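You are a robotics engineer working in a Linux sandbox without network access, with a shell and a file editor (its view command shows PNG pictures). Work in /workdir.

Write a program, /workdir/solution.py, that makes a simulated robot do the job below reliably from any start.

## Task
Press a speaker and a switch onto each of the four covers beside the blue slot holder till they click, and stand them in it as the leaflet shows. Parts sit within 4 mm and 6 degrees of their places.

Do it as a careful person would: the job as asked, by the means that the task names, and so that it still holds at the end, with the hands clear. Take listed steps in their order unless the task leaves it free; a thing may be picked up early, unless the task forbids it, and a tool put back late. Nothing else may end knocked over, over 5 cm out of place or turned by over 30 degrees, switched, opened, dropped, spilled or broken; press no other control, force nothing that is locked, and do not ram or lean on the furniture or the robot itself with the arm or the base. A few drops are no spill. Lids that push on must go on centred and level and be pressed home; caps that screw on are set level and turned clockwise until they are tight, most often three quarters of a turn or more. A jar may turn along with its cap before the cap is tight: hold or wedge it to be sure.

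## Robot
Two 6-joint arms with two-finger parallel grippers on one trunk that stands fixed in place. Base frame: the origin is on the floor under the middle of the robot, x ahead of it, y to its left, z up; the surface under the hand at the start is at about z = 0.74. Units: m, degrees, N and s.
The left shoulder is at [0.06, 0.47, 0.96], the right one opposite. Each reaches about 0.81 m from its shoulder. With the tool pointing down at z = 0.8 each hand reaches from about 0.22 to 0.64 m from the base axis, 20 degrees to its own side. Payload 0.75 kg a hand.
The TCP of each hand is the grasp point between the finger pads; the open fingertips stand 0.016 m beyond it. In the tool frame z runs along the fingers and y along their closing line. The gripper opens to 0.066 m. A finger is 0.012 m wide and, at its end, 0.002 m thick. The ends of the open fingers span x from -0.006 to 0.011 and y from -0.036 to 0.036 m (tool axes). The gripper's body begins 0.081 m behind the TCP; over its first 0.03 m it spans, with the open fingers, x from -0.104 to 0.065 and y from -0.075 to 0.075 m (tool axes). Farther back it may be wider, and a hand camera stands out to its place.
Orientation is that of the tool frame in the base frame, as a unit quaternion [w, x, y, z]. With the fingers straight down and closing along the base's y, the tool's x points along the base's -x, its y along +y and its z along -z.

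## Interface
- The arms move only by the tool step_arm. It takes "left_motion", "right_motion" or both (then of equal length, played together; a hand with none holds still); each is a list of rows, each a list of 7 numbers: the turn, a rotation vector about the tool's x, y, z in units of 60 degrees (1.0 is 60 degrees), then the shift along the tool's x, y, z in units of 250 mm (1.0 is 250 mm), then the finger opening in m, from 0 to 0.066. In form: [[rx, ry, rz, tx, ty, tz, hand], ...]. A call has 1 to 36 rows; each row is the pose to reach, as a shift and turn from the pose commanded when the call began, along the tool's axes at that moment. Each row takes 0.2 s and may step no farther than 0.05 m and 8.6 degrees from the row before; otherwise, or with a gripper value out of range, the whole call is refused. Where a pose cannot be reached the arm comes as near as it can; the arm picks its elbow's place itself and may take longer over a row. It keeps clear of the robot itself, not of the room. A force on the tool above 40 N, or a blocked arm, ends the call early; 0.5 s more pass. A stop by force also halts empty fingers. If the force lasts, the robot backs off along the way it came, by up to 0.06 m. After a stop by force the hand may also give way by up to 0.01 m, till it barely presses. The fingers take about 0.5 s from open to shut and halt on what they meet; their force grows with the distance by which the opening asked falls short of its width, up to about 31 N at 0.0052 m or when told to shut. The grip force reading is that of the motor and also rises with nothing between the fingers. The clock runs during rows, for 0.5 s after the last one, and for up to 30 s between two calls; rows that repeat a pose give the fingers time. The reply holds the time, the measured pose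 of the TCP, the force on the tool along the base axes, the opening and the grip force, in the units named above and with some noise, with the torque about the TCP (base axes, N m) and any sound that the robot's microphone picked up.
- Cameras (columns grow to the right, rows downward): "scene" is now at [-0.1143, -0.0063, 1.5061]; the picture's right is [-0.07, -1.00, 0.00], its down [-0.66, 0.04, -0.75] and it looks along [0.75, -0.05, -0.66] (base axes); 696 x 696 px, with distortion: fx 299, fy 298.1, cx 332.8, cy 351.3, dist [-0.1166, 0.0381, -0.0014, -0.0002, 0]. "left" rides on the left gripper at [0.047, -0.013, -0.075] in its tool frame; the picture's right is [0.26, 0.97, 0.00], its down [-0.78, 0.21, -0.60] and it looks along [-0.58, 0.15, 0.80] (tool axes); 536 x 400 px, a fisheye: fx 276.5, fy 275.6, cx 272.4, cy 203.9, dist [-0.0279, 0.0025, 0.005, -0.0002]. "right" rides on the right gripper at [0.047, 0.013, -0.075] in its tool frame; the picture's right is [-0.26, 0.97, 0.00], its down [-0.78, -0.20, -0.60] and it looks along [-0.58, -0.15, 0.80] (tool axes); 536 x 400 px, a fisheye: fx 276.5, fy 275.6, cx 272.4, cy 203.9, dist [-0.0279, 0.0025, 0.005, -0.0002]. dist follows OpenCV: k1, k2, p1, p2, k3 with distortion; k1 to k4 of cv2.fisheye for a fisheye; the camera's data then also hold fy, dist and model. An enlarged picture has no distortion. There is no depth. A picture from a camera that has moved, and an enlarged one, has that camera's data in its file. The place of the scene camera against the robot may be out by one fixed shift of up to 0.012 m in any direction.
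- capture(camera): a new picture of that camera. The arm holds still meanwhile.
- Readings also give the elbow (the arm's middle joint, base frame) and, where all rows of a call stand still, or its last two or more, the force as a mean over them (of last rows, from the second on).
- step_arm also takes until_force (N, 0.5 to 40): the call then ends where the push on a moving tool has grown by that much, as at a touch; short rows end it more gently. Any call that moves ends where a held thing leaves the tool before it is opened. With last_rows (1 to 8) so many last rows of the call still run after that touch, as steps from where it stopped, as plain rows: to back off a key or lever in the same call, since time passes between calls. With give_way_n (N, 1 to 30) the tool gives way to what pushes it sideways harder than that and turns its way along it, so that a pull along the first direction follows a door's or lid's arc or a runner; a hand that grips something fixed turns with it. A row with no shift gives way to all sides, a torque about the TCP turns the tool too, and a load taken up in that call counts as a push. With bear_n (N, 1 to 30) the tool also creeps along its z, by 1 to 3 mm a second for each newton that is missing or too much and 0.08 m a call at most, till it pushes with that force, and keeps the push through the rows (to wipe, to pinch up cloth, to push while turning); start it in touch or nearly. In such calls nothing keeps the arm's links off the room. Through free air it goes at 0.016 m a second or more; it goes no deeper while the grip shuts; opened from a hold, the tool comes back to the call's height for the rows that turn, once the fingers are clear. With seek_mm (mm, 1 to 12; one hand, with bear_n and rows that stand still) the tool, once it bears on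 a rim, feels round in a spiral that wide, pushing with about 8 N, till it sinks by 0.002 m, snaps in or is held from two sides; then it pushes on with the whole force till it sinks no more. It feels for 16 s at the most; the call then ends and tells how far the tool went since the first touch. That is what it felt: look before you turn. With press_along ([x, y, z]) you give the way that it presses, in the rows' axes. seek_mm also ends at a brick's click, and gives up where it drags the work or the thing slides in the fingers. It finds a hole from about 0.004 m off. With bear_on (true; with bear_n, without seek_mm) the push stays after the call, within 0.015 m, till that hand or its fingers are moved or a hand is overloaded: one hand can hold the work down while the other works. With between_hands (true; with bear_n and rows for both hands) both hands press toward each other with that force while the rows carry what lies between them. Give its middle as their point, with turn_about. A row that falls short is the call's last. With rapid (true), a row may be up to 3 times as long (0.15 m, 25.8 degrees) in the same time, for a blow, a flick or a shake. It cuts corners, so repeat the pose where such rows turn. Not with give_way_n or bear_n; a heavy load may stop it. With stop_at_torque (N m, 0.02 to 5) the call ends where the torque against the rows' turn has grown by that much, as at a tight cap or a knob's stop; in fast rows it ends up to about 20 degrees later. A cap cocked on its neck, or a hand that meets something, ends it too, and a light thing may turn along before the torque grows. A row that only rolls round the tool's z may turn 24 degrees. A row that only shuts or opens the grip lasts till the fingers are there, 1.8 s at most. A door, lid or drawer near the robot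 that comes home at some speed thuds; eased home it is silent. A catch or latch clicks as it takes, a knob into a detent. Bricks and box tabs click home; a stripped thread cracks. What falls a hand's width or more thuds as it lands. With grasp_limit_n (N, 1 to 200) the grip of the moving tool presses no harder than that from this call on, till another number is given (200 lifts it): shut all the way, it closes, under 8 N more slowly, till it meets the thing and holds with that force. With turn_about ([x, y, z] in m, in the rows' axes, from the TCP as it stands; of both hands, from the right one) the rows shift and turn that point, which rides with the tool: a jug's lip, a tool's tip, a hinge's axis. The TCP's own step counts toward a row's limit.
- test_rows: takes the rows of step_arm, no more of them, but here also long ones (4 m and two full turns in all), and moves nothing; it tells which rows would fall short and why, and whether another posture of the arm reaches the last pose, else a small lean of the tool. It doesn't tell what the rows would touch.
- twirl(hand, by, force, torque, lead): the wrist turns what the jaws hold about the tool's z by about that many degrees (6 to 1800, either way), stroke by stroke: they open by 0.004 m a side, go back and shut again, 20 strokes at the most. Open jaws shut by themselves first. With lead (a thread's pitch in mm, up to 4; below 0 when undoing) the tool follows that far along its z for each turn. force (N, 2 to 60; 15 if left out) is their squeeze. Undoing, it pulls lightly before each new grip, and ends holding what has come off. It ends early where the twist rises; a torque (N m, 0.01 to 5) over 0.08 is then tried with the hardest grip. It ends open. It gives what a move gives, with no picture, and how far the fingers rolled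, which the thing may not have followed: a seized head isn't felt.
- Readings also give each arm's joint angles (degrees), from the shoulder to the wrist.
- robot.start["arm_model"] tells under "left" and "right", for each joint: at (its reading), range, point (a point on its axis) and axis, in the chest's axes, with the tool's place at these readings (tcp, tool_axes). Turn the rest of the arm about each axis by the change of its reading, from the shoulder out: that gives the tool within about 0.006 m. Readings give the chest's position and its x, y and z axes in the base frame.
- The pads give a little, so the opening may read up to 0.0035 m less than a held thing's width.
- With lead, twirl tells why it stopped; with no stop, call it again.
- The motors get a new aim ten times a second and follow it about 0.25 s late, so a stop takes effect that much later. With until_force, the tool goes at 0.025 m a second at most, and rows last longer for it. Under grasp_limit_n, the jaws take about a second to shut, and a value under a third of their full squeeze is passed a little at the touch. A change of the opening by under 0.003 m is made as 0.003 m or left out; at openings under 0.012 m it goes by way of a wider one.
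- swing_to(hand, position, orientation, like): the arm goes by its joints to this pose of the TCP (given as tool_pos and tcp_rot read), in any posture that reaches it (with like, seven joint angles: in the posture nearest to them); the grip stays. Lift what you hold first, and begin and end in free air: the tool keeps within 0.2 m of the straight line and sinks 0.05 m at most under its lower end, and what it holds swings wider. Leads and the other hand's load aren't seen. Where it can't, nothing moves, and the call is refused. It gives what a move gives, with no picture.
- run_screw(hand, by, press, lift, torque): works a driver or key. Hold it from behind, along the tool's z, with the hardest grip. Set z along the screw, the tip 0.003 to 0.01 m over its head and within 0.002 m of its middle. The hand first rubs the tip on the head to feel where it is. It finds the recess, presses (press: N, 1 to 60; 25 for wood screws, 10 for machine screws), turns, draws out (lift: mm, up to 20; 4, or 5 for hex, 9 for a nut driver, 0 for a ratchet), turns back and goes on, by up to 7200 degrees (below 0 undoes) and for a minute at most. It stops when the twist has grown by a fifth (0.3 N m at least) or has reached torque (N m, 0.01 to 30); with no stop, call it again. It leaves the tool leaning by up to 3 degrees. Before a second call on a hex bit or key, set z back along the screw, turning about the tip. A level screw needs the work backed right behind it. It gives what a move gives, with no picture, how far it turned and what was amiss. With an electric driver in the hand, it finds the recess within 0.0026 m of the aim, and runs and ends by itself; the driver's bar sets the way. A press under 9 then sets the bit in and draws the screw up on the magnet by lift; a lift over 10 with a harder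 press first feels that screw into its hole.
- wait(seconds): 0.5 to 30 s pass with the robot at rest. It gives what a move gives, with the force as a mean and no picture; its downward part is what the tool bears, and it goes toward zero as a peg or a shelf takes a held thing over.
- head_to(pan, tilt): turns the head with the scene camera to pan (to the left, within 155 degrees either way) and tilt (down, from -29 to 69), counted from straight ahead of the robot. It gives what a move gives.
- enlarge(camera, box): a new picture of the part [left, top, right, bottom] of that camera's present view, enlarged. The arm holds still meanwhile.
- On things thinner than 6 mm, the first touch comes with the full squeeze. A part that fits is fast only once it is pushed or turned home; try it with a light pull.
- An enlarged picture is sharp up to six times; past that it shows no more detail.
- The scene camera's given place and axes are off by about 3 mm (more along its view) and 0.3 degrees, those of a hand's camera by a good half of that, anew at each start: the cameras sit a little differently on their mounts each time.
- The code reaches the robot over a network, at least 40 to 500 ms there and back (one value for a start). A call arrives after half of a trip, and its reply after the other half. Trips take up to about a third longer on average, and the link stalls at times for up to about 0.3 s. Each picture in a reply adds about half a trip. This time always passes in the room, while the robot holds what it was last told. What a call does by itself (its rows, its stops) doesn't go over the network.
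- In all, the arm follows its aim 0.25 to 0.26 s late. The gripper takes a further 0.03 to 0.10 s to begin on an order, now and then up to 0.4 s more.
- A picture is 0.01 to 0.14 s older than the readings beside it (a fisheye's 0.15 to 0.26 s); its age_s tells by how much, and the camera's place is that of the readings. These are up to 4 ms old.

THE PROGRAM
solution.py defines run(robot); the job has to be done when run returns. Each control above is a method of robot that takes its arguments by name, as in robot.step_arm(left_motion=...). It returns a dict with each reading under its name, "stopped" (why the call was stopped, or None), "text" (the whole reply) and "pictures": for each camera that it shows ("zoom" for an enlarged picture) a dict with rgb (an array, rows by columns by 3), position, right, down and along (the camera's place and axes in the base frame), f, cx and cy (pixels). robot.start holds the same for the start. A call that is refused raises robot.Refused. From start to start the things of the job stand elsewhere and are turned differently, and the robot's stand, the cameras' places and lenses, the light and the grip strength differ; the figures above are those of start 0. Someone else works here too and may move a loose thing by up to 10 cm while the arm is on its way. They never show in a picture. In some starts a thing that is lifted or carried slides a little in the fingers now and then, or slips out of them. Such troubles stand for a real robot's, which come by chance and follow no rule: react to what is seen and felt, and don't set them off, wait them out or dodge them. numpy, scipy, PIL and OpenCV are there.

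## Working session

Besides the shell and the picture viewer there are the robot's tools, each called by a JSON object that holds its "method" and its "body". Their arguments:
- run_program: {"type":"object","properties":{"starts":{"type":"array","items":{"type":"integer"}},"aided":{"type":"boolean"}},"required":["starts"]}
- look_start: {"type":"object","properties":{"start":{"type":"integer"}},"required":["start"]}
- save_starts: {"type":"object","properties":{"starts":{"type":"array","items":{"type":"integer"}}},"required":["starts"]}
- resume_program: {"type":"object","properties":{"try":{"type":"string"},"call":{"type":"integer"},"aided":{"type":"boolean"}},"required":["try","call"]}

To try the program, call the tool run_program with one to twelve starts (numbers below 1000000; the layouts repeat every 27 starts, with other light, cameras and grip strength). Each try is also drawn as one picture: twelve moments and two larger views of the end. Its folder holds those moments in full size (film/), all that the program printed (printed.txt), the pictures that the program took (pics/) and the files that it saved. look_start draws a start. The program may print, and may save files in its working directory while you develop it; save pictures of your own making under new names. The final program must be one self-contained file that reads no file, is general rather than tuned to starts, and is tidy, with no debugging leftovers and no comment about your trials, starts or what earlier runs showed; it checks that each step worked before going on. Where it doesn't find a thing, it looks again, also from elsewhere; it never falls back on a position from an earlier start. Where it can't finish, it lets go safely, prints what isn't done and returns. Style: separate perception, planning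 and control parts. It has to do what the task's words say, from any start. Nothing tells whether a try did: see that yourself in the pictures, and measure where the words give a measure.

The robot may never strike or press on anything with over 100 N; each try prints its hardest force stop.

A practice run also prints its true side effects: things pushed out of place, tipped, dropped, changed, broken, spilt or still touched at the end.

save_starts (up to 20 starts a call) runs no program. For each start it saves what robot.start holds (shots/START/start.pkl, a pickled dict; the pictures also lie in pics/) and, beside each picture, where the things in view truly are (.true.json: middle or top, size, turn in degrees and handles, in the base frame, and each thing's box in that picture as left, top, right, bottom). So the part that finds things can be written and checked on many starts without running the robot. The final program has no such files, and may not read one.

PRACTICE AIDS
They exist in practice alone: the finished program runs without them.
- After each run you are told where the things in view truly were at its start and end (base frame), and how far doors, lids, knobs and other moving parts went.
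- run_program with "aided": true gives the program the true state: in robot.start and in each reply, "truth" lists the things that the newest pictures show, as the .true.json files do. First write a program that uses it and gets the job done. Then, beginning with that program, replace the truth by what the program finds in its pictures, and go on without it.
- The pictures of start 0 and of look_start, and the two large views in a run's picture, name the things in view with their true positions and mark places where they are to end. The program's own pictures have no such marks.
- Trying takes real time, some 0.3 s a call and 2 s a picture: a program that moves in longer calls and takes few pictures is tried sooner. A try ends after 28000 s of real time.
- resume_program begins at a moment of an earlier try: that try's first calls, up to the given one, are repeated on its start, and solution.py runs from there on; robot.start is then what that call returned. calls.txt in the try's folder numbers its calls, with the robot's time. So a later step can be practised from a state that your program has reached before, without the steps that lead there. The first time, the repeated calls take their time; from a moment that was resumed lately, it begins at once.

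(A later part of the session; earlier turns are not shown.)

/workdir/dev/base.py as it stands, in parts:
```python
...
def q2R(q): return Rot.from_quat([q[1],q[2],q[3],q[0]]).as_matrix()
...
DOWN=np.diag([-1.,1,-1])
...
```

View /tmp/m.png

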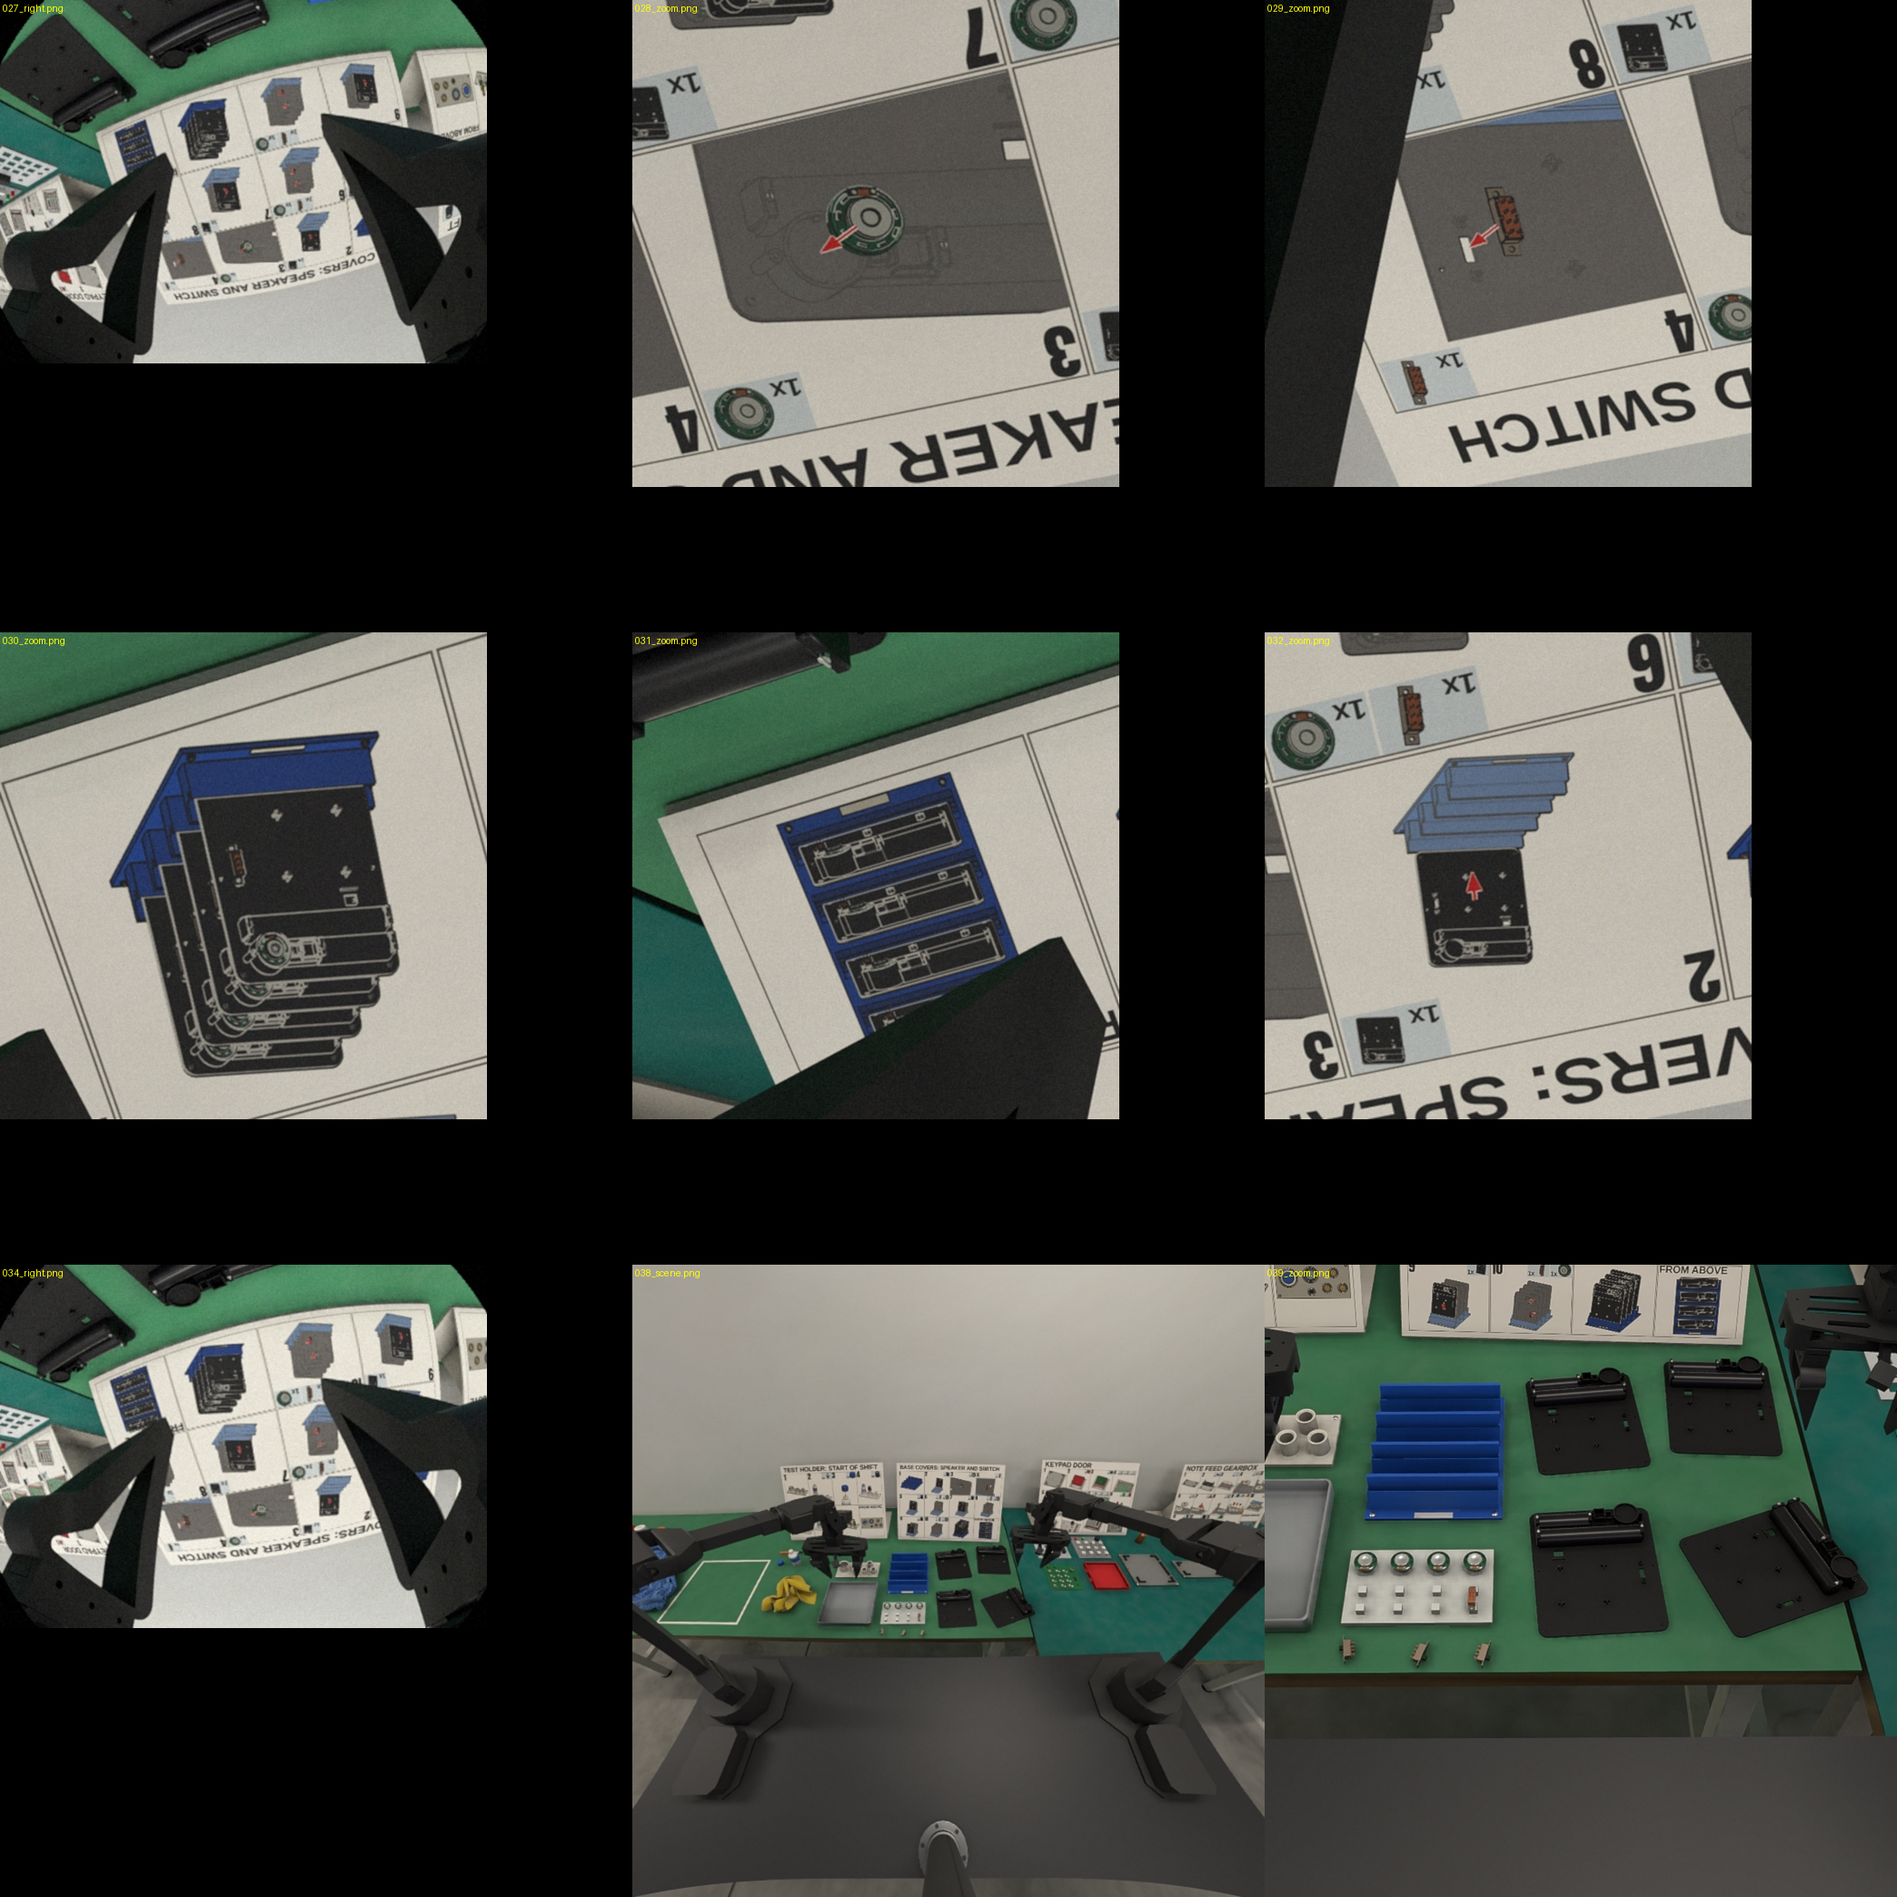

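```bash
cd /workdir; cat > dev/kin.py <<'EOF'
class Kin:
    def __init__(s, m, chest=np.array([0,0,0.96])):
        k=[0,1,3,4,5,6]
        s.at=np.radians(np.array(m['at'])[k]); s.rng=np.radians(np.array(m['range'])[k])
        s.pt=np.array(m['point'])[k]+chest; ax=np.array(m['axis'])[k]; s.ax=ax/np.linalg.norm(ax,axis=1)[:,None]
        s.p0=np.array(m['tcp'])+chest; u,_,vt=np.linalg.svd(np.array(m['tool_axes']).T); s.R0=u@vt
    def fk(s,q,jac=False):
        R=np.eye(3); t=np.zeros(3); A=[];P=[]
        for i in range(6):
            A.append(R@s.ax[i]); P.append(R@s.pt[i]+t)
            Ri=Rot.from_rotvec(s.ax[i]*(q[i]-s.at[i])).as_matrix()
            t=t+R@(s.pt[i]-Ri@s.pt[i]); R=R@Ri
        p=R@s.p0+t
        if not jac: return p,R@s.R0
        A=np.array(A);P=np.array(P)
        return p,R@s.R0,np.vstack([np.cross(A,p-P).T,A.T])
    def ik(s,p,R,q):
        q=q.copy()
        for _ in range(50):
            p1,R1,J=s.fk(q,True); e=np.r_[p-p1,Rot.from_matrix(R@R1.T).as_rotvec()]
            dq=np.linalg.solve(J.T@J+1e-6*np.eye(6),J.T@e); q+=dq*min(1,0.3/max(1e-9,abs(dq).max()))
            if abs(dq).max()<1e-7: break
        return q
def qread(r,h): return np.radians(np.array(r[h+'_joint angles'])[[0,1,3,4,5,6]])
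EOF
cat > /tmp/t.py <<'EOF'
exec(open('dev/base.py').read()); exec(open('dev/kin.py').read())
np.set_printoptions(precision=2,suppress=True,linewidth=200)
s=pickle.load(open('shots/0/start.pkl','rb'))
print(s.keys())
L=pickle.load(open('runs/003_start0/log.pkl','rb'))
for h in('left','right'):
    K=Kin(s['arm_model'][h])
    for r in L:
        if r['tag'][0]=='move' and r['tag'][1]==h:
            q=qread(r,h); p,R,J=K.fk(q,True)
            print(h,np.degrees(q),(p-r[h+'_tool_pos'])*1e3,Rot.from_matrix(R@q2R(r[h+'_tcp_rot']).T).as_rotvec(degrees=True),'tau',J.T@np.r_[r[h+'_ft_force'],r[h+'_moment']])
for k in range(20):
    s=pickle.load(open(f'shots/{k}/start.pkl','rb'))
    print(k,s['left_tool_pos'],s['left_tcp_rot'],s['right_tool_pos'],s['right_tcp_rot'],s['head pan, tilt'],s['chest position'],{c:(p['f'],p['cx'],p['cy'],p['rgb'].shape[:2]) for c,p in s['pictures'].items()})
    for h in('left','right'):
        p=s['pictures'][h]; R=q2R(s[h+'_tcp_rot']); print('     ',(R.T@(p['position']-s[h+'_tool_pos']))*1e3,R.T@p['right']*100,R.T@p['along']*100,p['dist'])
EOF
python3 /tmp/t.py
```

```text
dict_keys(['stopped', 'text', 'time', 'left_tool_pos', 'left_tcp_rot', 'left_ft_force', 'left_moment', 'left_opening', 'left_grip_force', 'left_joint angles', 'left_elbow', 'right_tool_pos', 'right_tcp_rot', 'right_ft_force', 'right_moment', 'right_opening', 'right_grip_force', 'right_joint angles', 'right_elbow', 'chest position', 'chest axes', 'head pan, tilt', 'pictures', 'arm_model'])
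left [50.9 40.7 78.2  0.  61.5 50.9] [-0.15 -0.06 -0.09] [-0.04 -0.02  0.05] tau [ 0.58  1.1   3.16  0.18  2.07 -0.01]
left [54.8 35.2 97.9 -0.2 47.9 54.8] [ 0.14 -0.48  0.23] [-0.02  0.07 -0.09] tau [-0.02  0.09 -2.58 -0.08 -1.59 -0.04]
left [42.8 38.5 63.7  0.5 76.6 42.7] [0.34 0.05 0.36] [-0.03 -0.02  0.06] tau [ 0.44  1.13  3.36  0.09  2.32 -0.  ]
left [37.  66.3 16.4  0.5 96.8 37.2] [-0.52 -0.03 -0.38] [ 0.1   0.08 -0.05] tau [0.53 0.22 1.09 0.18 1.7  0.05]
left [ 37.1   4.2 101.8   0.2  75.1  36.8] [ 0.05 -0.03  0.04] [0.05 0.03 0.03] tau [ 0.2  -0.49 -2.93  0.14 -1.9  -0.01]
right [46.8 41.9 69.7 -0.1 68.8 46.6] [-0.16  0.01 -0.26] [-0.02 -0.06  0.08] tau [0.19 0.43 2.66 0.14 2.13 0.04]
right [45.  48.6 66.   0.  65.5 44.8] [-0.58 -0.14 -0.71] [-0.08  0.15 -0.08] tau [ 0.12  0.32  2.35 -0.06  1.97 -0.04]
right [32.9 13.3 96.4  0.3 70.8 32.8] [-0.22  0.14 -0.  ] [-0.04 -0.04  0.07] tau [-0.11  0.15 -2.21 -0.14 -1.75 -0.  ]
right [ 48.9  68.   13.1 -32.1  70.8  52.2] [-0.44  0.06 -1.11] [-0.1   0.11  0.03] tau [-0.09 -1.   -0.42 -0.11  0.18  0.01]
0 [0.3261, 0.138, 0.9963] [-0.003, 0.001, 1.0, 0.004] [0.3178, -0.1569, 1.0612] [-0.003, 0.0, 1.0, -0.004] [-3.9, 41.5] [-0.0001, -0.0002, 0.96] {'scene': (299.0, 332.8, 351.3, (696, 696)), 'right': (276.5, 272.4, 203.9, (400, 536)), 'left': (276.5, 272.4, 203.9, (400, 536))}
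      [ 47.92 -12.6  -74.42] [25.66 96.65 -0.09] [-57.56  15.36  80.31] [-0.03  0.    0.01 -0.  ]
      [ 47.45  12.29 -75.72] [-25.51  96.69   0.19] [-57.75 -15.4   80.17] [-0.03  0.    0.01 -0.  ]
1 [0.3231, 0.1448, 1.024] [-0.004, 0.001, 1.0, 0.005] [0.307, -0.1779, 1.0937] [-0.003, 0.0, 1.0, -0.004] [-11.3, 50.2] [0.0001, -0.0, 0.96] {'scene': (405.0, 332.8, 351.3, (696, 696)), 'right': (276.5, 272.4, 203.9, (400, 536)), 'left': (276.5, 272.4, 203.9, (400, 536))}
      [ 47.67 -11.95 -74.54] [25.53 96.69 -0.07] [-57.63  15.27  80.28] [-0.03  0.    0.01 -0.  ]
      [ 47.66  12.89 -76.02] [-25.73  96.63   0.05] [-57.61 -15.38  80.28] [-0.03  0.    0.01 -0.  ]
2 [0.3266, 0.1367, 1.0418] [-0.004, 0.001, 1.0, 0.005] [0.3306, -0.127, 1.0291] [-0.003, -0.001, 1.0, -0.004] [-10.8, 57.1] [0.0001, 0.0001, 0.9601] {'scene': (335.9, 332.8, 351.3, (696, 696)), 'right': (276.5, 272.4, 203.9, (400, 536)), 'left': (276.5, 272.4, 203.9, (400, 536))}
      [ 47.77 -12.65 -74.75] [25.76 96.62  0.12] [-57.65  15.26  80.27] [-0.03  0.    0.01 -0.  ]
      [ 47.63  11.99 -75.81] [-25.63  96.66   0.  ] [-57.6  -15.27  80.31] [-0.03  0.    0.01 -0.  ]
3 [0.4115, 0.303, 1.0644] [-0.004, 0.001, 1.0, 0.003] [0.3501, -0.0514, 1.0031] [-0.004, -0.001, 1.0, -0.005] [2.1, 61.8] [-0.0, -0.0002, 0.96] {'scene': (302.0, 332.8, 351.3, (696, 696)), 'right': (276.5, 272.4, 203.9, (400, 536)), 'left': (276.5, 272.4, 203.9, (400, 536))}
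      [ 47.27 -12.84 -74.7 ] [25.64 96.65  0.1 ] [-57.79  15.24  80.17] [-0.03  0.    0.01 -0.  ]
      [ 47.38  12.14 -75.75] [-25.64  96.66  -0.06] [-57.72 -15.26  80.23] [-0.03  0.    0.01 -0.  ]
4 [0.3371, 0.109, 1.0228] [-0.003, 0.0, 1.0, 0.006] [0.3207, -0.1508, 1.0658] [-0.003, -0.001, 1.0, -0.004] [-3.1, 57.0] [0.0001, -0.0001, 0.9601] {'scene': (413.2, 332.8, 351.3, (696, 696)), 'right': (276.5, 272.4, 203.9, (400, 536)), 'left': (276.5, 272.4, 203.9, (400, 536))}
      [ 47.55 -12.5  -74.87] [25.41 96.72 -0.05] [-57.6   15.19  80.31] [-0.03  0.    0.01 -0.  ]
      [ 47.73  12.69 -75.62] [-25.81  96.61   0.08] [-57.72 -15.48  80.18] [-0.03  0.    0.01 -0.  ]
5 [0.4308, 0.256, 0.9851] [-0.004, 0.0, 1.0, 0.003] [0.3372, -0.1067, 1.0011] [-0.004, -0.001, 1.0, -0.004] [-8.3, 57.0] [0.0001, -0.0001, 0.9599] {'scene': (380.1, 332.8, 351.3, (696, 696)), 'right': (276.5, 272.4, 203.9, (400, 536)), 'left': (276.5, 272.4, 203.9, (400, 536))}
      [ 47.5  -12.35 -75.1 ] [25.63 96.66  0.11] [-57.54  15.18  80.36] [-0.03  0.    0.01 -0.  ]
      [ 47.38  12.49 -75.63] [-25.6   96.66   0.16] [-57.62 -15.39  80.26] [-0.03  0.    0.01 -0.  ]
6 [0.406, 0.2697, 1.0211] [-0.004, 0.0, 1.0, 0.002] [0.3398, -0.1001, 1.0152] [-0.003, 0.0, 1.0, -0.005] [0.2, 54.8] [-0.0001, -0.0002, 0.9601] {'scene': (352.7, 332.8, 351.3, (696, 696)), 'right': (276.5, 272.4, 203.9, (400, 536)), 'left': (276.5, 272.4, 203.9, (400, 536))}
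      [ 47.1  -12.8  -74.78] [25.56 96.68  0.19] [-57.77  15.11  80.21] [-0.03  0.    0.01 -0.  ]
      [ 47.06  12.04 -75.84] [-25.46  96.7    0.22] [-57.74 -15.39  80.18] [-0.03  0.    0.01 -0.  ]
7 [0.3216, 0.1488, 1.025] [-0.002, 0.001, 1.0, 0.005] [0.3316, -0.1234, 0.9933] [-0.004, 0.0, 1.0, -0.005] [-8.9, 54.3] [0.0, -0.0002, 0.9599] {'scene': (366.2, 332.8, 351.3, (696, 696)), 'right': (276.5, 272.4, 203.9, (400, 536)), 'left': (276.5, 272.4, 203.9, (400, 536))}
      [ 47.77 -12.35 -74.94] [25.53 96.68  0.16] [-57.56  15.07  80.37] [-0.03  0.    0.01 -0.  ]
      [ 47.31  12.54 -75.95] [-25.69  96.65  -0.02] [-57.63 -15.31  80.27] [-0.03  0.    0.01 -0.  ]
8 [0.4104, 0.2424, 1.0205] [-0.004, 0.001, 1.0, 0.003] [0.3322, -0.123, 0.996] [-0.004, 0.0, 1.0, -0.005] [-9.2, 52.2] [0.0001, -0.0002, 0.96] {'scene': (396.0, 332.8, 351.3, (696, 696)), 'right': (276.5, 272.4, 203.9, (400, 536)), 'left': (276.5, 272.4, 203.9, (400, 536))}
      [ 46.98 -11.74 -74.8 ] [25.69 96.65  0.12] [-57.7   15.22  80.24] [-0.03  0.    0.01 -0.  ]
      [ 47.01  13.24 -75.66] [-25.53  96.69  -0.04] [-57.87 -15.25  80.11] [-0.03  0.    0.01 -0.  ]
9 [0.3329, 0.1206, 1.0035] [-0.004, 0.0, 1.0, 0.006] [0.3654, -0.2036, 1.0222] [-0.004, -0.001, 1.0, -0.003] [-2.8, 51.0] [-0.0, -0.0, 0.96] {'scene': (407.8, 332.8, 351.3, (696, 696)), 'right': (276.5, 272.4, 203.9, (400, 536)), 'left': (276.5, 272.4, 203.9, (400, 536))}
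      [ 47.5  -12.6  -75.18] [25.63 96.66 -0.13] [-57.61  15.38  80.28] [-0.03  0.    0.01 -0.  ]
      [ 47.38  12.44 -76.  ] [-25.6   96.67  -0.16] [-57.65 -15.13  80.29] [-0.03  0.    0.01 -0.  ]
10 [0.3767, 0.2984, 1.0084] [-0.004, 0.0, 1.0, 0.002] [0.2818, -0.0665, 1.044] [-0.003, -0.001, 1.0, -0.004] [3.2, 42.1] [-0.0, -0.0, 0.96] {'scene': (352.5, 332.8, 351.3, (696, 696)), 'right': (276.5, 272.4, 203.9, (400, 536)), 'left': (276.5, 272.4, 203.9, (400, 536))}
      [ 46.9  -13.1  -74.88] [25.68 96.65  0.1 ] [-57.69  15.25  80.25] [-0.03  0.    0.01 -0.  ]
      [ 46.83  12.09 -75.72] [-25.47  96.7    0.13] [-57.64 -15.29  80.27] [-0.03  0.    0.01 -0.  ]
11 [0.3328, 0.122, 1.0546] [-0.004, 0.001, 1.0, 0.006] [0.3131, -0.1656, 1.0653] [-0.003, 0.0, 1.0, -0.004] [-7.4, 59.0] [-0.0001, -0.0001, 0.9599] {'scene': (347.3, 332.8, 351.3, (696, 696)), 'right': (276.5, 272.4, 203.9, (400, 536)), 'left': (276.5, 272.4, 203.9, (400, 536))}
      [ 47.07 -12.79 -74.88] [25.8  96.61  0.07] [-57.61  15.33  80.29] [-0.03  0.    0.01 -0.  ]
      [ 46.96  12.09 -75.82] [-25.38  96.72   0.14] [-57.63 -15.25  80.28] [-0.03  0.    0.01 -0.  ]
12 [0.2779, 0.084, 1.0578] [-0.002, 0.001, 1.0, 0.005] [0.2647, -0.1194, 1.0883] [-0.002, 0.0, 1.0, -0.006] [-11.4, 48.6] [-0.0001, -0.0001, 0.96] {'scene': (343.8, 332.8, 351.3, (696, 696)), 'right': (276.5, 272.4, 203.9, (400, 536)), 'left': (276.5, 272.4, 203.9, (400, 536))}
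      [ 46.77 -13.35 -74.55] [25.58 96.67 -0.02] [-57.55  15.24  80.35] [-0.03  0.    0.01 -0.  ]
      [ 47.1   11.99 -75.66] [-25.75  96.63   0.1 ] [-57.59 -15.43  80.28] [-0.03  0.    0.01 -0.  ]
13 [0.2728, 0.0989, 1.058] [-0.003, 0.001, 1.0, 0.007] [0.4045, -0.2344, 1.0292] [-0.004, -0.001, 1.0, -0.004] [-12.8, 58.7] [0.0001, 0.0001, 0.9599] {'scene': (350.5, 332.8, 351.3, (696, 696)), 'right': (276.5, 272.4, 203.9, (400, 536)), 'left': (276.5, 272.4, 203.9, (400, 536))}
      [ 46.72 -11.95 -74.79] [25.64 96.66  0.13] [-57.59  15.17  80.33] [-0.03  0.    0.01 -0.  ]
      [ 46.68  12.59 -75.73] [-25.72  96.63   0.07] [-57.5  -15.37  80.36] [-0.03  0.    0.01 -0.  ]
14 [0.3324, 0.1234, 1.042] [-0.004, 0.0, 1.0, 0.005] [0.3589, -0.2143, 1.0232] [-0.003, -0.002, 1.0, -0.003] [-11.7, 52.5] [-0.0001, 0.0001, 0.9599] {'scene': (412.9, 332.8, 351.3, (696, 696)), 'right': (276.5, 272.4, 203.9, (400, 536)), 'left': (276.5, 272.4, 203.9, (400, 536))}
      [ 47.2  -12.05 -74.65] [25.45 96.71 -0.01] [-57.71  15.2   80.24] [-0.03  0.    0.01 -0.  ]
      [ 47.4   13.03 -75.9 ] [-25.84  96.6    0.18] [-57.6  -15.57  80.25] [-0.03  0.    0.01 -0.  ]
15 [0.385, 0.164, 0.9648] [-0.004, 0.0, 1.0, 0.004] [0.3105, -0.17, 1.0768] [-0.004, -0.001, 1.0, -0.005] [2.9, 55.2] [0.0001, 0.0, 0.9601] {'scene': (367.5, 332.8, 351.3, (696, 696)), 'right': (276.5, 272.4, 203.9, (400, 536)), 'left': (276.5, 272.4, 203.9, (400, 536))}
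      [ 47.4  -13.3  -74.43] [25.59 96.66 -0.01] [-57.76  15.3   80.19] [-0.03  0.    0.01 -0.  ]
      [ 47.28  12.14 -75.65] [-25.67  96.64  -0.08] [-57.82 -15.29  80.15] [-0.03  0.    0.01 -0.  ]
16 [0.3375, 0.1084, 1.0208] [-0.003, 0.0, 1.0, 0.006] [0.3078, -0.1754, 1.0612] [-0.004, -0.001, 1.0, -0.004] [-12.2, 50.0] [-0.0, -0.0002, 0.9601] {'scene': (307.1, 332.8, 351.3, (696, 696)), 'right': (276.5, 272.4, 203.9, (400, 536)), 'left': (276.5, 272.4, 203.9, (400, 536))}
      [ 47.65 -12.7  -74.77] [25.58 96.67 -0.04] [-57.61  15.29  80.29] [-0.03  0.    0.01 -0.  ]
      [ 47.58  12.39 -75.42] [-25.68  96.64   0.02] [-57.68 -15.34  80.24] [-0.03  0.    0.01 -0.  ]
17 [0.3267, 0.1357, 0.992] [-0.004, 0.001, 1.0, 0.003] [0.3318, -0.1217, 0.9889] [-0.005, 0.0, 1.0, -0.004] [-8.5, 56.8] [-0.0001, 0.0001, 0.96] {'scene': (342.4, 332.8, 351.3, (696, 696)), 'right': (276.5, 272.4, 203.9, (400, 536)), 'left': (276.5, 272.4, 203.9, (400, 536))}
      [ 46.28 -12.74 -75.01] [25.71 96.64 -0.14] [-57.65  15.46  80.24] [-0.03  0.    0.01 -0.  ]
      [ 46.76  12.29 -75.94] [-25.58  96.68   0.02] [-57.75 -15.29  80.2 ] [-0.03  0.    0.01 -0.  ]
18 [0.3401, 0.0985, 1.0138] [-0.004, 0.001, 1.0, 0.006] [0.369, -0.1969, 1.0137] [-0.003, -0.001, 1.0, -0.004] [-3.1, 43.8] [-0.0001, 0.0001, 0.9602] {'scene': (299.5, 332.8, 351.3, (696, 696)), 'right': (276.5, 272.4, 203.9, (400, 536)), 'left': (276.5, 272.4, 203.9, (400, 536))}
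      [ 46.68 -12.19 -74.98] [25.77 96.62 -0.07] [-57.65  15.43  80.24] [-0.03  0.    0.01 -0.  ]
      [ 47.03  12.79 -75.82] [-25.51  96.69   0.07] [-57.7  -15.28  80.23] [-0.03  0.    0.01 -0.  ]
19 [0.4018, 0.2342, 1.0366] [-0.004, 0.0, 1.0, 0.003] [0.3384, -0.102, 0.9966] [-0.003, -0.001, 1.0, -0.005] [-11.6, 42.5] [0.0002, -0.0, 0.9601] {'scene': (301.8, 332.8, 351.3, (696, 696)), 'right': (276.5, 272.4, 203.9, (400, 536)), 'left': (276.5, 272.4, 203.9, (400, 536))}
      [ 46.9  -12.45 -74.8 ] [25.55 96.67 -0.27] [-57.67  15.47  80.23] [-0.03  0.    0.01 -0.  ]
      [ 46.43  12.94 -75.56] [-25.61  96.66  -0.22] [-57.73 -15.12  80.24] [-0.03  0.    0.01 -0.  ]
```

```bash
cd /workdir; cat > dev/e3.py <<'EOF'
def run(robot):
    import time
    t0=time.time()
    s=robot.start; H=('left','right')
    K={h:Kin(s['arm_model'][h]) for h in H}
    cmd={h:(np.array(s[h+'_tool_pos']),DOWN.copy()) for h in H}
    log=[]
    def go(T,hold=0,n=None):
        kw={}; D={}
        for h in H:
            p0,R0=cmd[h]; p,R=T[h]
            D[h]=(R0.T@(p-p0),Rot.from_matrix(R0.T@R).as_rotvec(degrees=True))
        n=n or int(max(1,*[np.ceil(np.linalg.norm(d)/0.04) for d,_ in D.values()],*[np.ceil(np.linalg.norm(r)/8) for _,r in D.values()]))
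        for h in H:
            d,rv=D[h]
            kw[h+'_motion']=[[float(x) for x in list(rv*k/n/60)+list(d*k/n/.25)+[0.066]] for k in list(range(1,n+1))+[n]*hold]
            cmd[h]=T[h]
        r=robot.step_arm(**kw); r['cmd']=dict(cmd); log.append(r); return r
    rng=np.random.default_rng(int(s['head pan, tilt'][1]*10))
    T0={'left':(np.array([0.38,0.16,0.86]),DOWN),'right':(np.array([0.38,-0.16,0.86]),DOWN)}
    r=go(T0,1)
    q0={h:K[h].ik(*T0[h],qread(r,h)) for h in H}
    dq={h:np.zeros(6) for h in H}
    for i in range(45):
        for h in H:
            if i%3==0: dq[h]=rng.uniform(-2.5,2.5,6)*[1,1,1,2,2,2]
            else: dq[h]=dq[h]+np.sign(dq[h])*rng.uniform(0,0.3,6)
        r=go({h:K[h].fk(q0[h]+np.radians(dq[h]))[:2] for h in H})
        if i%9==0:
            r=robot.wait(seconds=1.0); r['cmd']=dict(cmd); r['wait']=1; log.append(r)
    pickle.dump((s['arm_model'],log),open('log.pkl','wb'))
    print('real',time.time()-t0, time.strftime('%X'))
EOF
cat dev/base.py dev/kin.py dev/e3.py > solution.py
```

```text
(no output)
```

{"method": "run_program", "body": {"starts": [1,2,3,4]}}

```text
start 1: the program ran to its end; ended at 58 s after 51 calls; force stops 0; side effects: none; picture: runs/005_start1/film.png
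truly, at the start (base frame, m): bare safe cover middle [0.417, -0.116, 0.749], turned -85.0 degrees; bare safe cover middle [0.413, -0.292, 0.749], turned -70.0 degrees; bare safe cover middle [0.599, -0.071, 0.749], turned -10.0 degrees; bare safe cover middle [0.643, -0.284, 0.749], turned -44.0 degrees; green safe speaker middle [0.403, 0.166, 0.756], turned -86.0 degrees; silver power switch middle [0.332, 0.141, 0.747], turned -150.0 degrees; green safe speaker middle [0.406, 0.13, 0.756], turned -86.0 degrees; silver power switch middle [0.297, 0.098, 0.743], turned -163.0 degrees; green safe speaker middle [0.408, 0.094, 0.756], turned -86.0 degrees; silver power switch middle [0.337, -0.014, 0.743], turned -168.0 degrees; green safe speaker middle [0.411, 0.058, 0.756], turned -86.0 degrees; silver power switch middle [0.369, 0.056, 0.757], turned -86.0 degrees; white parts board middle [0.385, 0.111, 0.747], turned -86.0 degrees; grey tray middle [0.415, 0.305, 0.751], turned -90.0 degrees
truly, at the end (base frame, m): bare safe cover middle [0.417, -0.116, 0.749], turned -85.0 degrees; bare safe cover middle [0.413, -0.292, 0.749], turned -70.0 degrees; bare safe cover middle [0.599, -0.071, 0.749], turned -10.0 degrees; bare safe cover middle [0.643, -0.284, 0.749], turned -44.0 degrees; green safe speaker middle [0.403, 0.166, 0.756], turned -86.0 degrees; silver power switch middle [0.332, 0.141, 0.747], turned -150.0 degrees; green safe speaker middle [0.406, 0.13, 0.756], turned -86.0 degrees; silver power switch middle [0.297, 0.098, 0.743], turned -163.0 degrees; green safe speaker middle [0.408, 0.094, 0.756], turned -86.0 degrees; silver power switch middle [0.337, -0.014, 0.743], turned -168.0 degrees; green safe speaker middle [0.411, 0.058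, 0.756], turned -86.0 degrees; silver power switch middle [0.369, 0.056, 0.757], turned -86.0 degrees; white parts board middle [0.385, 0.111, 0.747], turned -86.0 degrees; grey tray middle [0.415, 0.305, 0.751], turned -90.0 degrees; green test cell middle [0.66, 0.34, 0.765], turned -90.0 degrees; green circuit board middle [0.535, -0.467, 0.752], turned -90.0 degrees
real 81.89314675331116 13:03:18

start 2: the program ran to its end; ended at 49 s after 51 calls; force stops 0; side effects: none; picture: runs/005_start2/film.png
truly, at the start (base frame, m): bare safe cover middle [0.394, -0.043, 0.749], turned -89.0 degrees; bare safe cover middle [0.387, -0.255, 0.749], turned -165.0 degrees; bare safe cover middle [0.572, -0.051, 0.749], turned -87.0 degrees; bare safe cover middle [0.587, -0.21, 0.749], turned 0.0 degrees; green safe speaker middle [0.4, 0.169, 0.756], turned -91.0 degrees; silver power switch middle [0.311, 0.18, 0.743], turned -82.0 degrees; green safe speaker middle [0.399, 0.133, 0.756], turned -91.0 degrees; silver power switch middle [0.357, 0.133, 0.757], turned -91.0 degrees; green safe speaker middle [0.399, 0.097, 0.756], turned -91.0 degrees; silver power switch middle [0.3, 0.056, 0.743], turned 90.0 degrees; green safe speaker middle [0.398, 0.061, 0.756], turned -91.0 degrees; silver power switch middle [0.318, 0.111, 0.743], turned 51.0 degrees; white parts board middle [0.377, 0.115, 0.747], turned -91.0 degrees; grey tray middle [0.415, 0.305, 0.751], turned -90.0 degrees
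truly, at the end (base frame, m): bare safe cover middle [0.394, -0.043, 0.749], turned -89.0 degrees; bare safe cover middle [0.387, -0.255, 0.749], turned -165.0 degrees; bare safe cover middle [0.572, -0.051, 0.749], turned -87.0 degrees; bare safe cover middle [0.587, -0.21, 0.749], turned 0.0 degrees; green safe speaker middle [0.4, 0.169, 0.756], turned -91.0 degrees; silver power switch middle [0.311, 0.18, 0.743], turned -82.0 degrees; green safe speaker middle [0.399, 0.133, 0.756], turned -91.0 degrees; silver power switch middle [0.357, 0.133, 0.757], turned -91.0 degrees; green safe speaker middle [0.399, 0.097, 0.756], turned -91.0 degrees; silver power switch middle [0.3, 0.056, 0.743], turned 90.0 degrees; green safe speaker middle [0.398, 0.061, 0.756], turned -91.0 degrees; silver power switch middle [0.318, 0.111, 0.743], turned 51.0 degrees; white parts board middle [0.377, 0.115, 0.747], turned -91.0 degrees; grey tray middle [0.415, 0.305, 0.751], turned -90.0 degrees; green circuit board middle [0.535, -0.467, 0.752], turned -90.0 degrees; green test cell middle [0.66, 0.34, 0.765], turned -90.0 degrees
real 73.27955555915833 13:03:07

start 3: the program ran to its end; ended at 51 s after 51 calls; force stops 0; side effects: none; picture: runs/005_start3/film.png
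truly, at the start (base frame, m): bare safe cover middle [0.398, 0.041, 0.749], turned -95.0 degrees; bare safe cover middle [0.405, -0.115, 0.749], turned -90.0 degrees; bare safe cover middle [0.604, 0.04, 0.749], turned -92.0 degrees; bare safe cover middle [0.585, -0.115, 0.749], turned -90.0 degrees; green safe speaker middle [0.417, 0.274, 0.756], turned -94.0 degrees; silver power switch middle [0.362, 0.286, 0.749], turned 83.0 degrees; green safe speaker middle [0.415, 0.238, 0.756], turned -94.0 degrees; silver power switch middle [0.31, 0.25, 0.743], turned 16.0 degrees; green safe speaker middle [0.412, 0.202, 0.756], turned -94.0 degrees; silver power switch middle [0.31, 0.144, 0.743], turned 17.0 degrees; green safe speaker middle [0.409, 0.166, 0.756], turned -94.0 degrees; silver power switch middle [0.305, 0.2, 0.743], turned 156.0 degrees; white parts board middle [0.391, 0.221, 0.747], turned -94.0 degrees; grey tray middle [0.415, 0.405, 0.751], turned -90.0 degrees; green test cell middle [0.66, 0.44, 0.765], turned -90.0 degrees; green test cell middle [0.615, 0.53, 0.765], turned -90.0 degrees
truly, at the end (base frame, m): bare safe cover middle [0.398, 0.041, 0.749], turned -95.0 degrees; bare safe cover middle [0.405, -0.115, 0.749], turned -90.0 degrees; bare safe cover middle [0.604, 0.04, 0.749], turned -92.0 degrees; bare safe cover middle [0.585, -0.115, 0.749], turned -90.0 degrees; green safe speaker middle [0.417, 0.274, 0.756], turned -94.0 degrees; silver power switch middle [0.362, 0.286, 0.749], turned 83.0 degrees; green safe speaker middle [0.415, 0.238, 0.756], turned -94.0 degrees; silver power switch middle [0.31, 0.25, 0.743], turned 16.0 degrees; green safe speaker middle [0.412, 0.202, 0.756], turned -94.0 degrees; silver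 power switch middle [0.31, 0.144, 0.743], turned 17.0 degrees; green safe speaker middle [0.409, 0.166, 0.756], turned -94.0 degrees; silver power switch middle [0.305, 0.2, 0.743], turned 156.0 degrees; white parts board middle [0.391, 0.221, 0.747], turned -94.0 degrees; green circuit board middle [0.535, -0.367, 0.752], turned -90.0 degrees; grey tray middle [0.415, 0.405, 0.751], turned -90.0 degrees; silver face plate middle [0.7, -0.368, 0.749], turned -90.0 degrees
real 75.29464387893677 13:03:03

start 4: the program ran to its end; ended at 47 s after 51 calls; force stops 0; side effects: none; picture: runs/005_start4/film.png
truly, at the start (base frame, m): bare safe cover middle [0.355, -0.11, 0.749], turned -90.0 degrees; bare safe cover middle [0.367, -0.264, 0.749], turned -176.0 degrees; bare safe cover middle [0.598, -0.097, 0.749], turned -7.0 degrees; bare safe cover middle [0.553, -0.299, 0.749], turned -27.0 degrees; green safe speaker middle [0.368, 0.103, 0.756], turned -89.0 degrees; silver power switch middle [0.254, 0.133, 0.743], turned -35.0 degrees; green safe speaker middle [0.369, 0.067, 0.756], turned -89.0 degrees; silver power switch middle [0.29, 0.142, 0.743], turned -130.0 degrees; green safe speaker middle [0.369, 0.031, 0.756], turned -89.0 degrees; silver power switch middle [0.265, 0.036, 0.743], turned -163.0 degrees; green safe speaker middle [0.37, -0.005, 0.756], turned -89.0 degrees; silver power switch middle [0.32, 0.044, 0.749], turned -92.0 degrees; white parts board middle [0.347, 0.049, 0.747], turned -89.0 degrees; grey tray middle [0.365, 0.255, 0.751], turned -90.0 degrees; green test cell middle [0.61, 0.29, 0.765], turned -90.0 degrees; green test cell middle [0.565, 0.38, 0.765], turned -90.0 degrees
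truly, at the end (base frame, m): bare safe cover middle [0.355, -0.11, 0.749], turned -90.0 degrees; bare safe cover middle [0.367, -0.264, 0.749], turned -176.0 degrees; bare safe cover middle [0.598, -0.097, 0.749], turned -7.0 degrees; bare safe cover middle [0.553, -0.299, 0.749], turned -27.0 degrees; green safe speaker middle [0.368, 0.103, 0.756], turned -89.0 degrees; silver power switch middle [0.254, 0.133, 0.743], turned -35.0 degrees; green safe speaker middle [0.369, 0.067, 0.756], turned -89.0 degrees; silver power switch middle [0.29, 0.142, 0.743], turned -130.0 degrees; green safe speaker middle [0.369, 0.031, 0.756], turned -89.0 degrees; silver power switch middle [0.265, 0.036, 0.743], turned -163.0 degrees; green safe speaker middle [0.37, -0.005, 0.756], turned -89.0 degrees; silver power switch middle [0.32, 0.044, 0.749], turned -92.0 degrees; grey tray middle [0.365, 0.255, 0.751], turned -90.0 degrees; white parts board middle [0.347, 0.049, 0.747], turned -89.0 degrees; green test cell middle [0.61, 0.29, 0.765], turned -90.0 degrees; green test cell middle [0.565, 0.38, 0.765], turned -90.0 degrees
real 70.22477388381958 13:03:05
```

```bash
cd /workdir; ls runs; tail -n 3 runs/*_start[1-4]/printed.txt
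```

```text
002_start0
003_start0
004_start0
005_start1
005_start2
005_start3
005_start4
==> runs/005_start1/printed.txt <==
real 81.89314675331116 13:03:18

==> runs/005_start2/printed.txt <==
real 73.27955555915833 13:03:07

==> runs/005_start3/printed.txt <==
real 75.29464387893677 13:03:03

==> runs/005_start4/printed.txt <==
real 70.22477388381958 13:03:05
```

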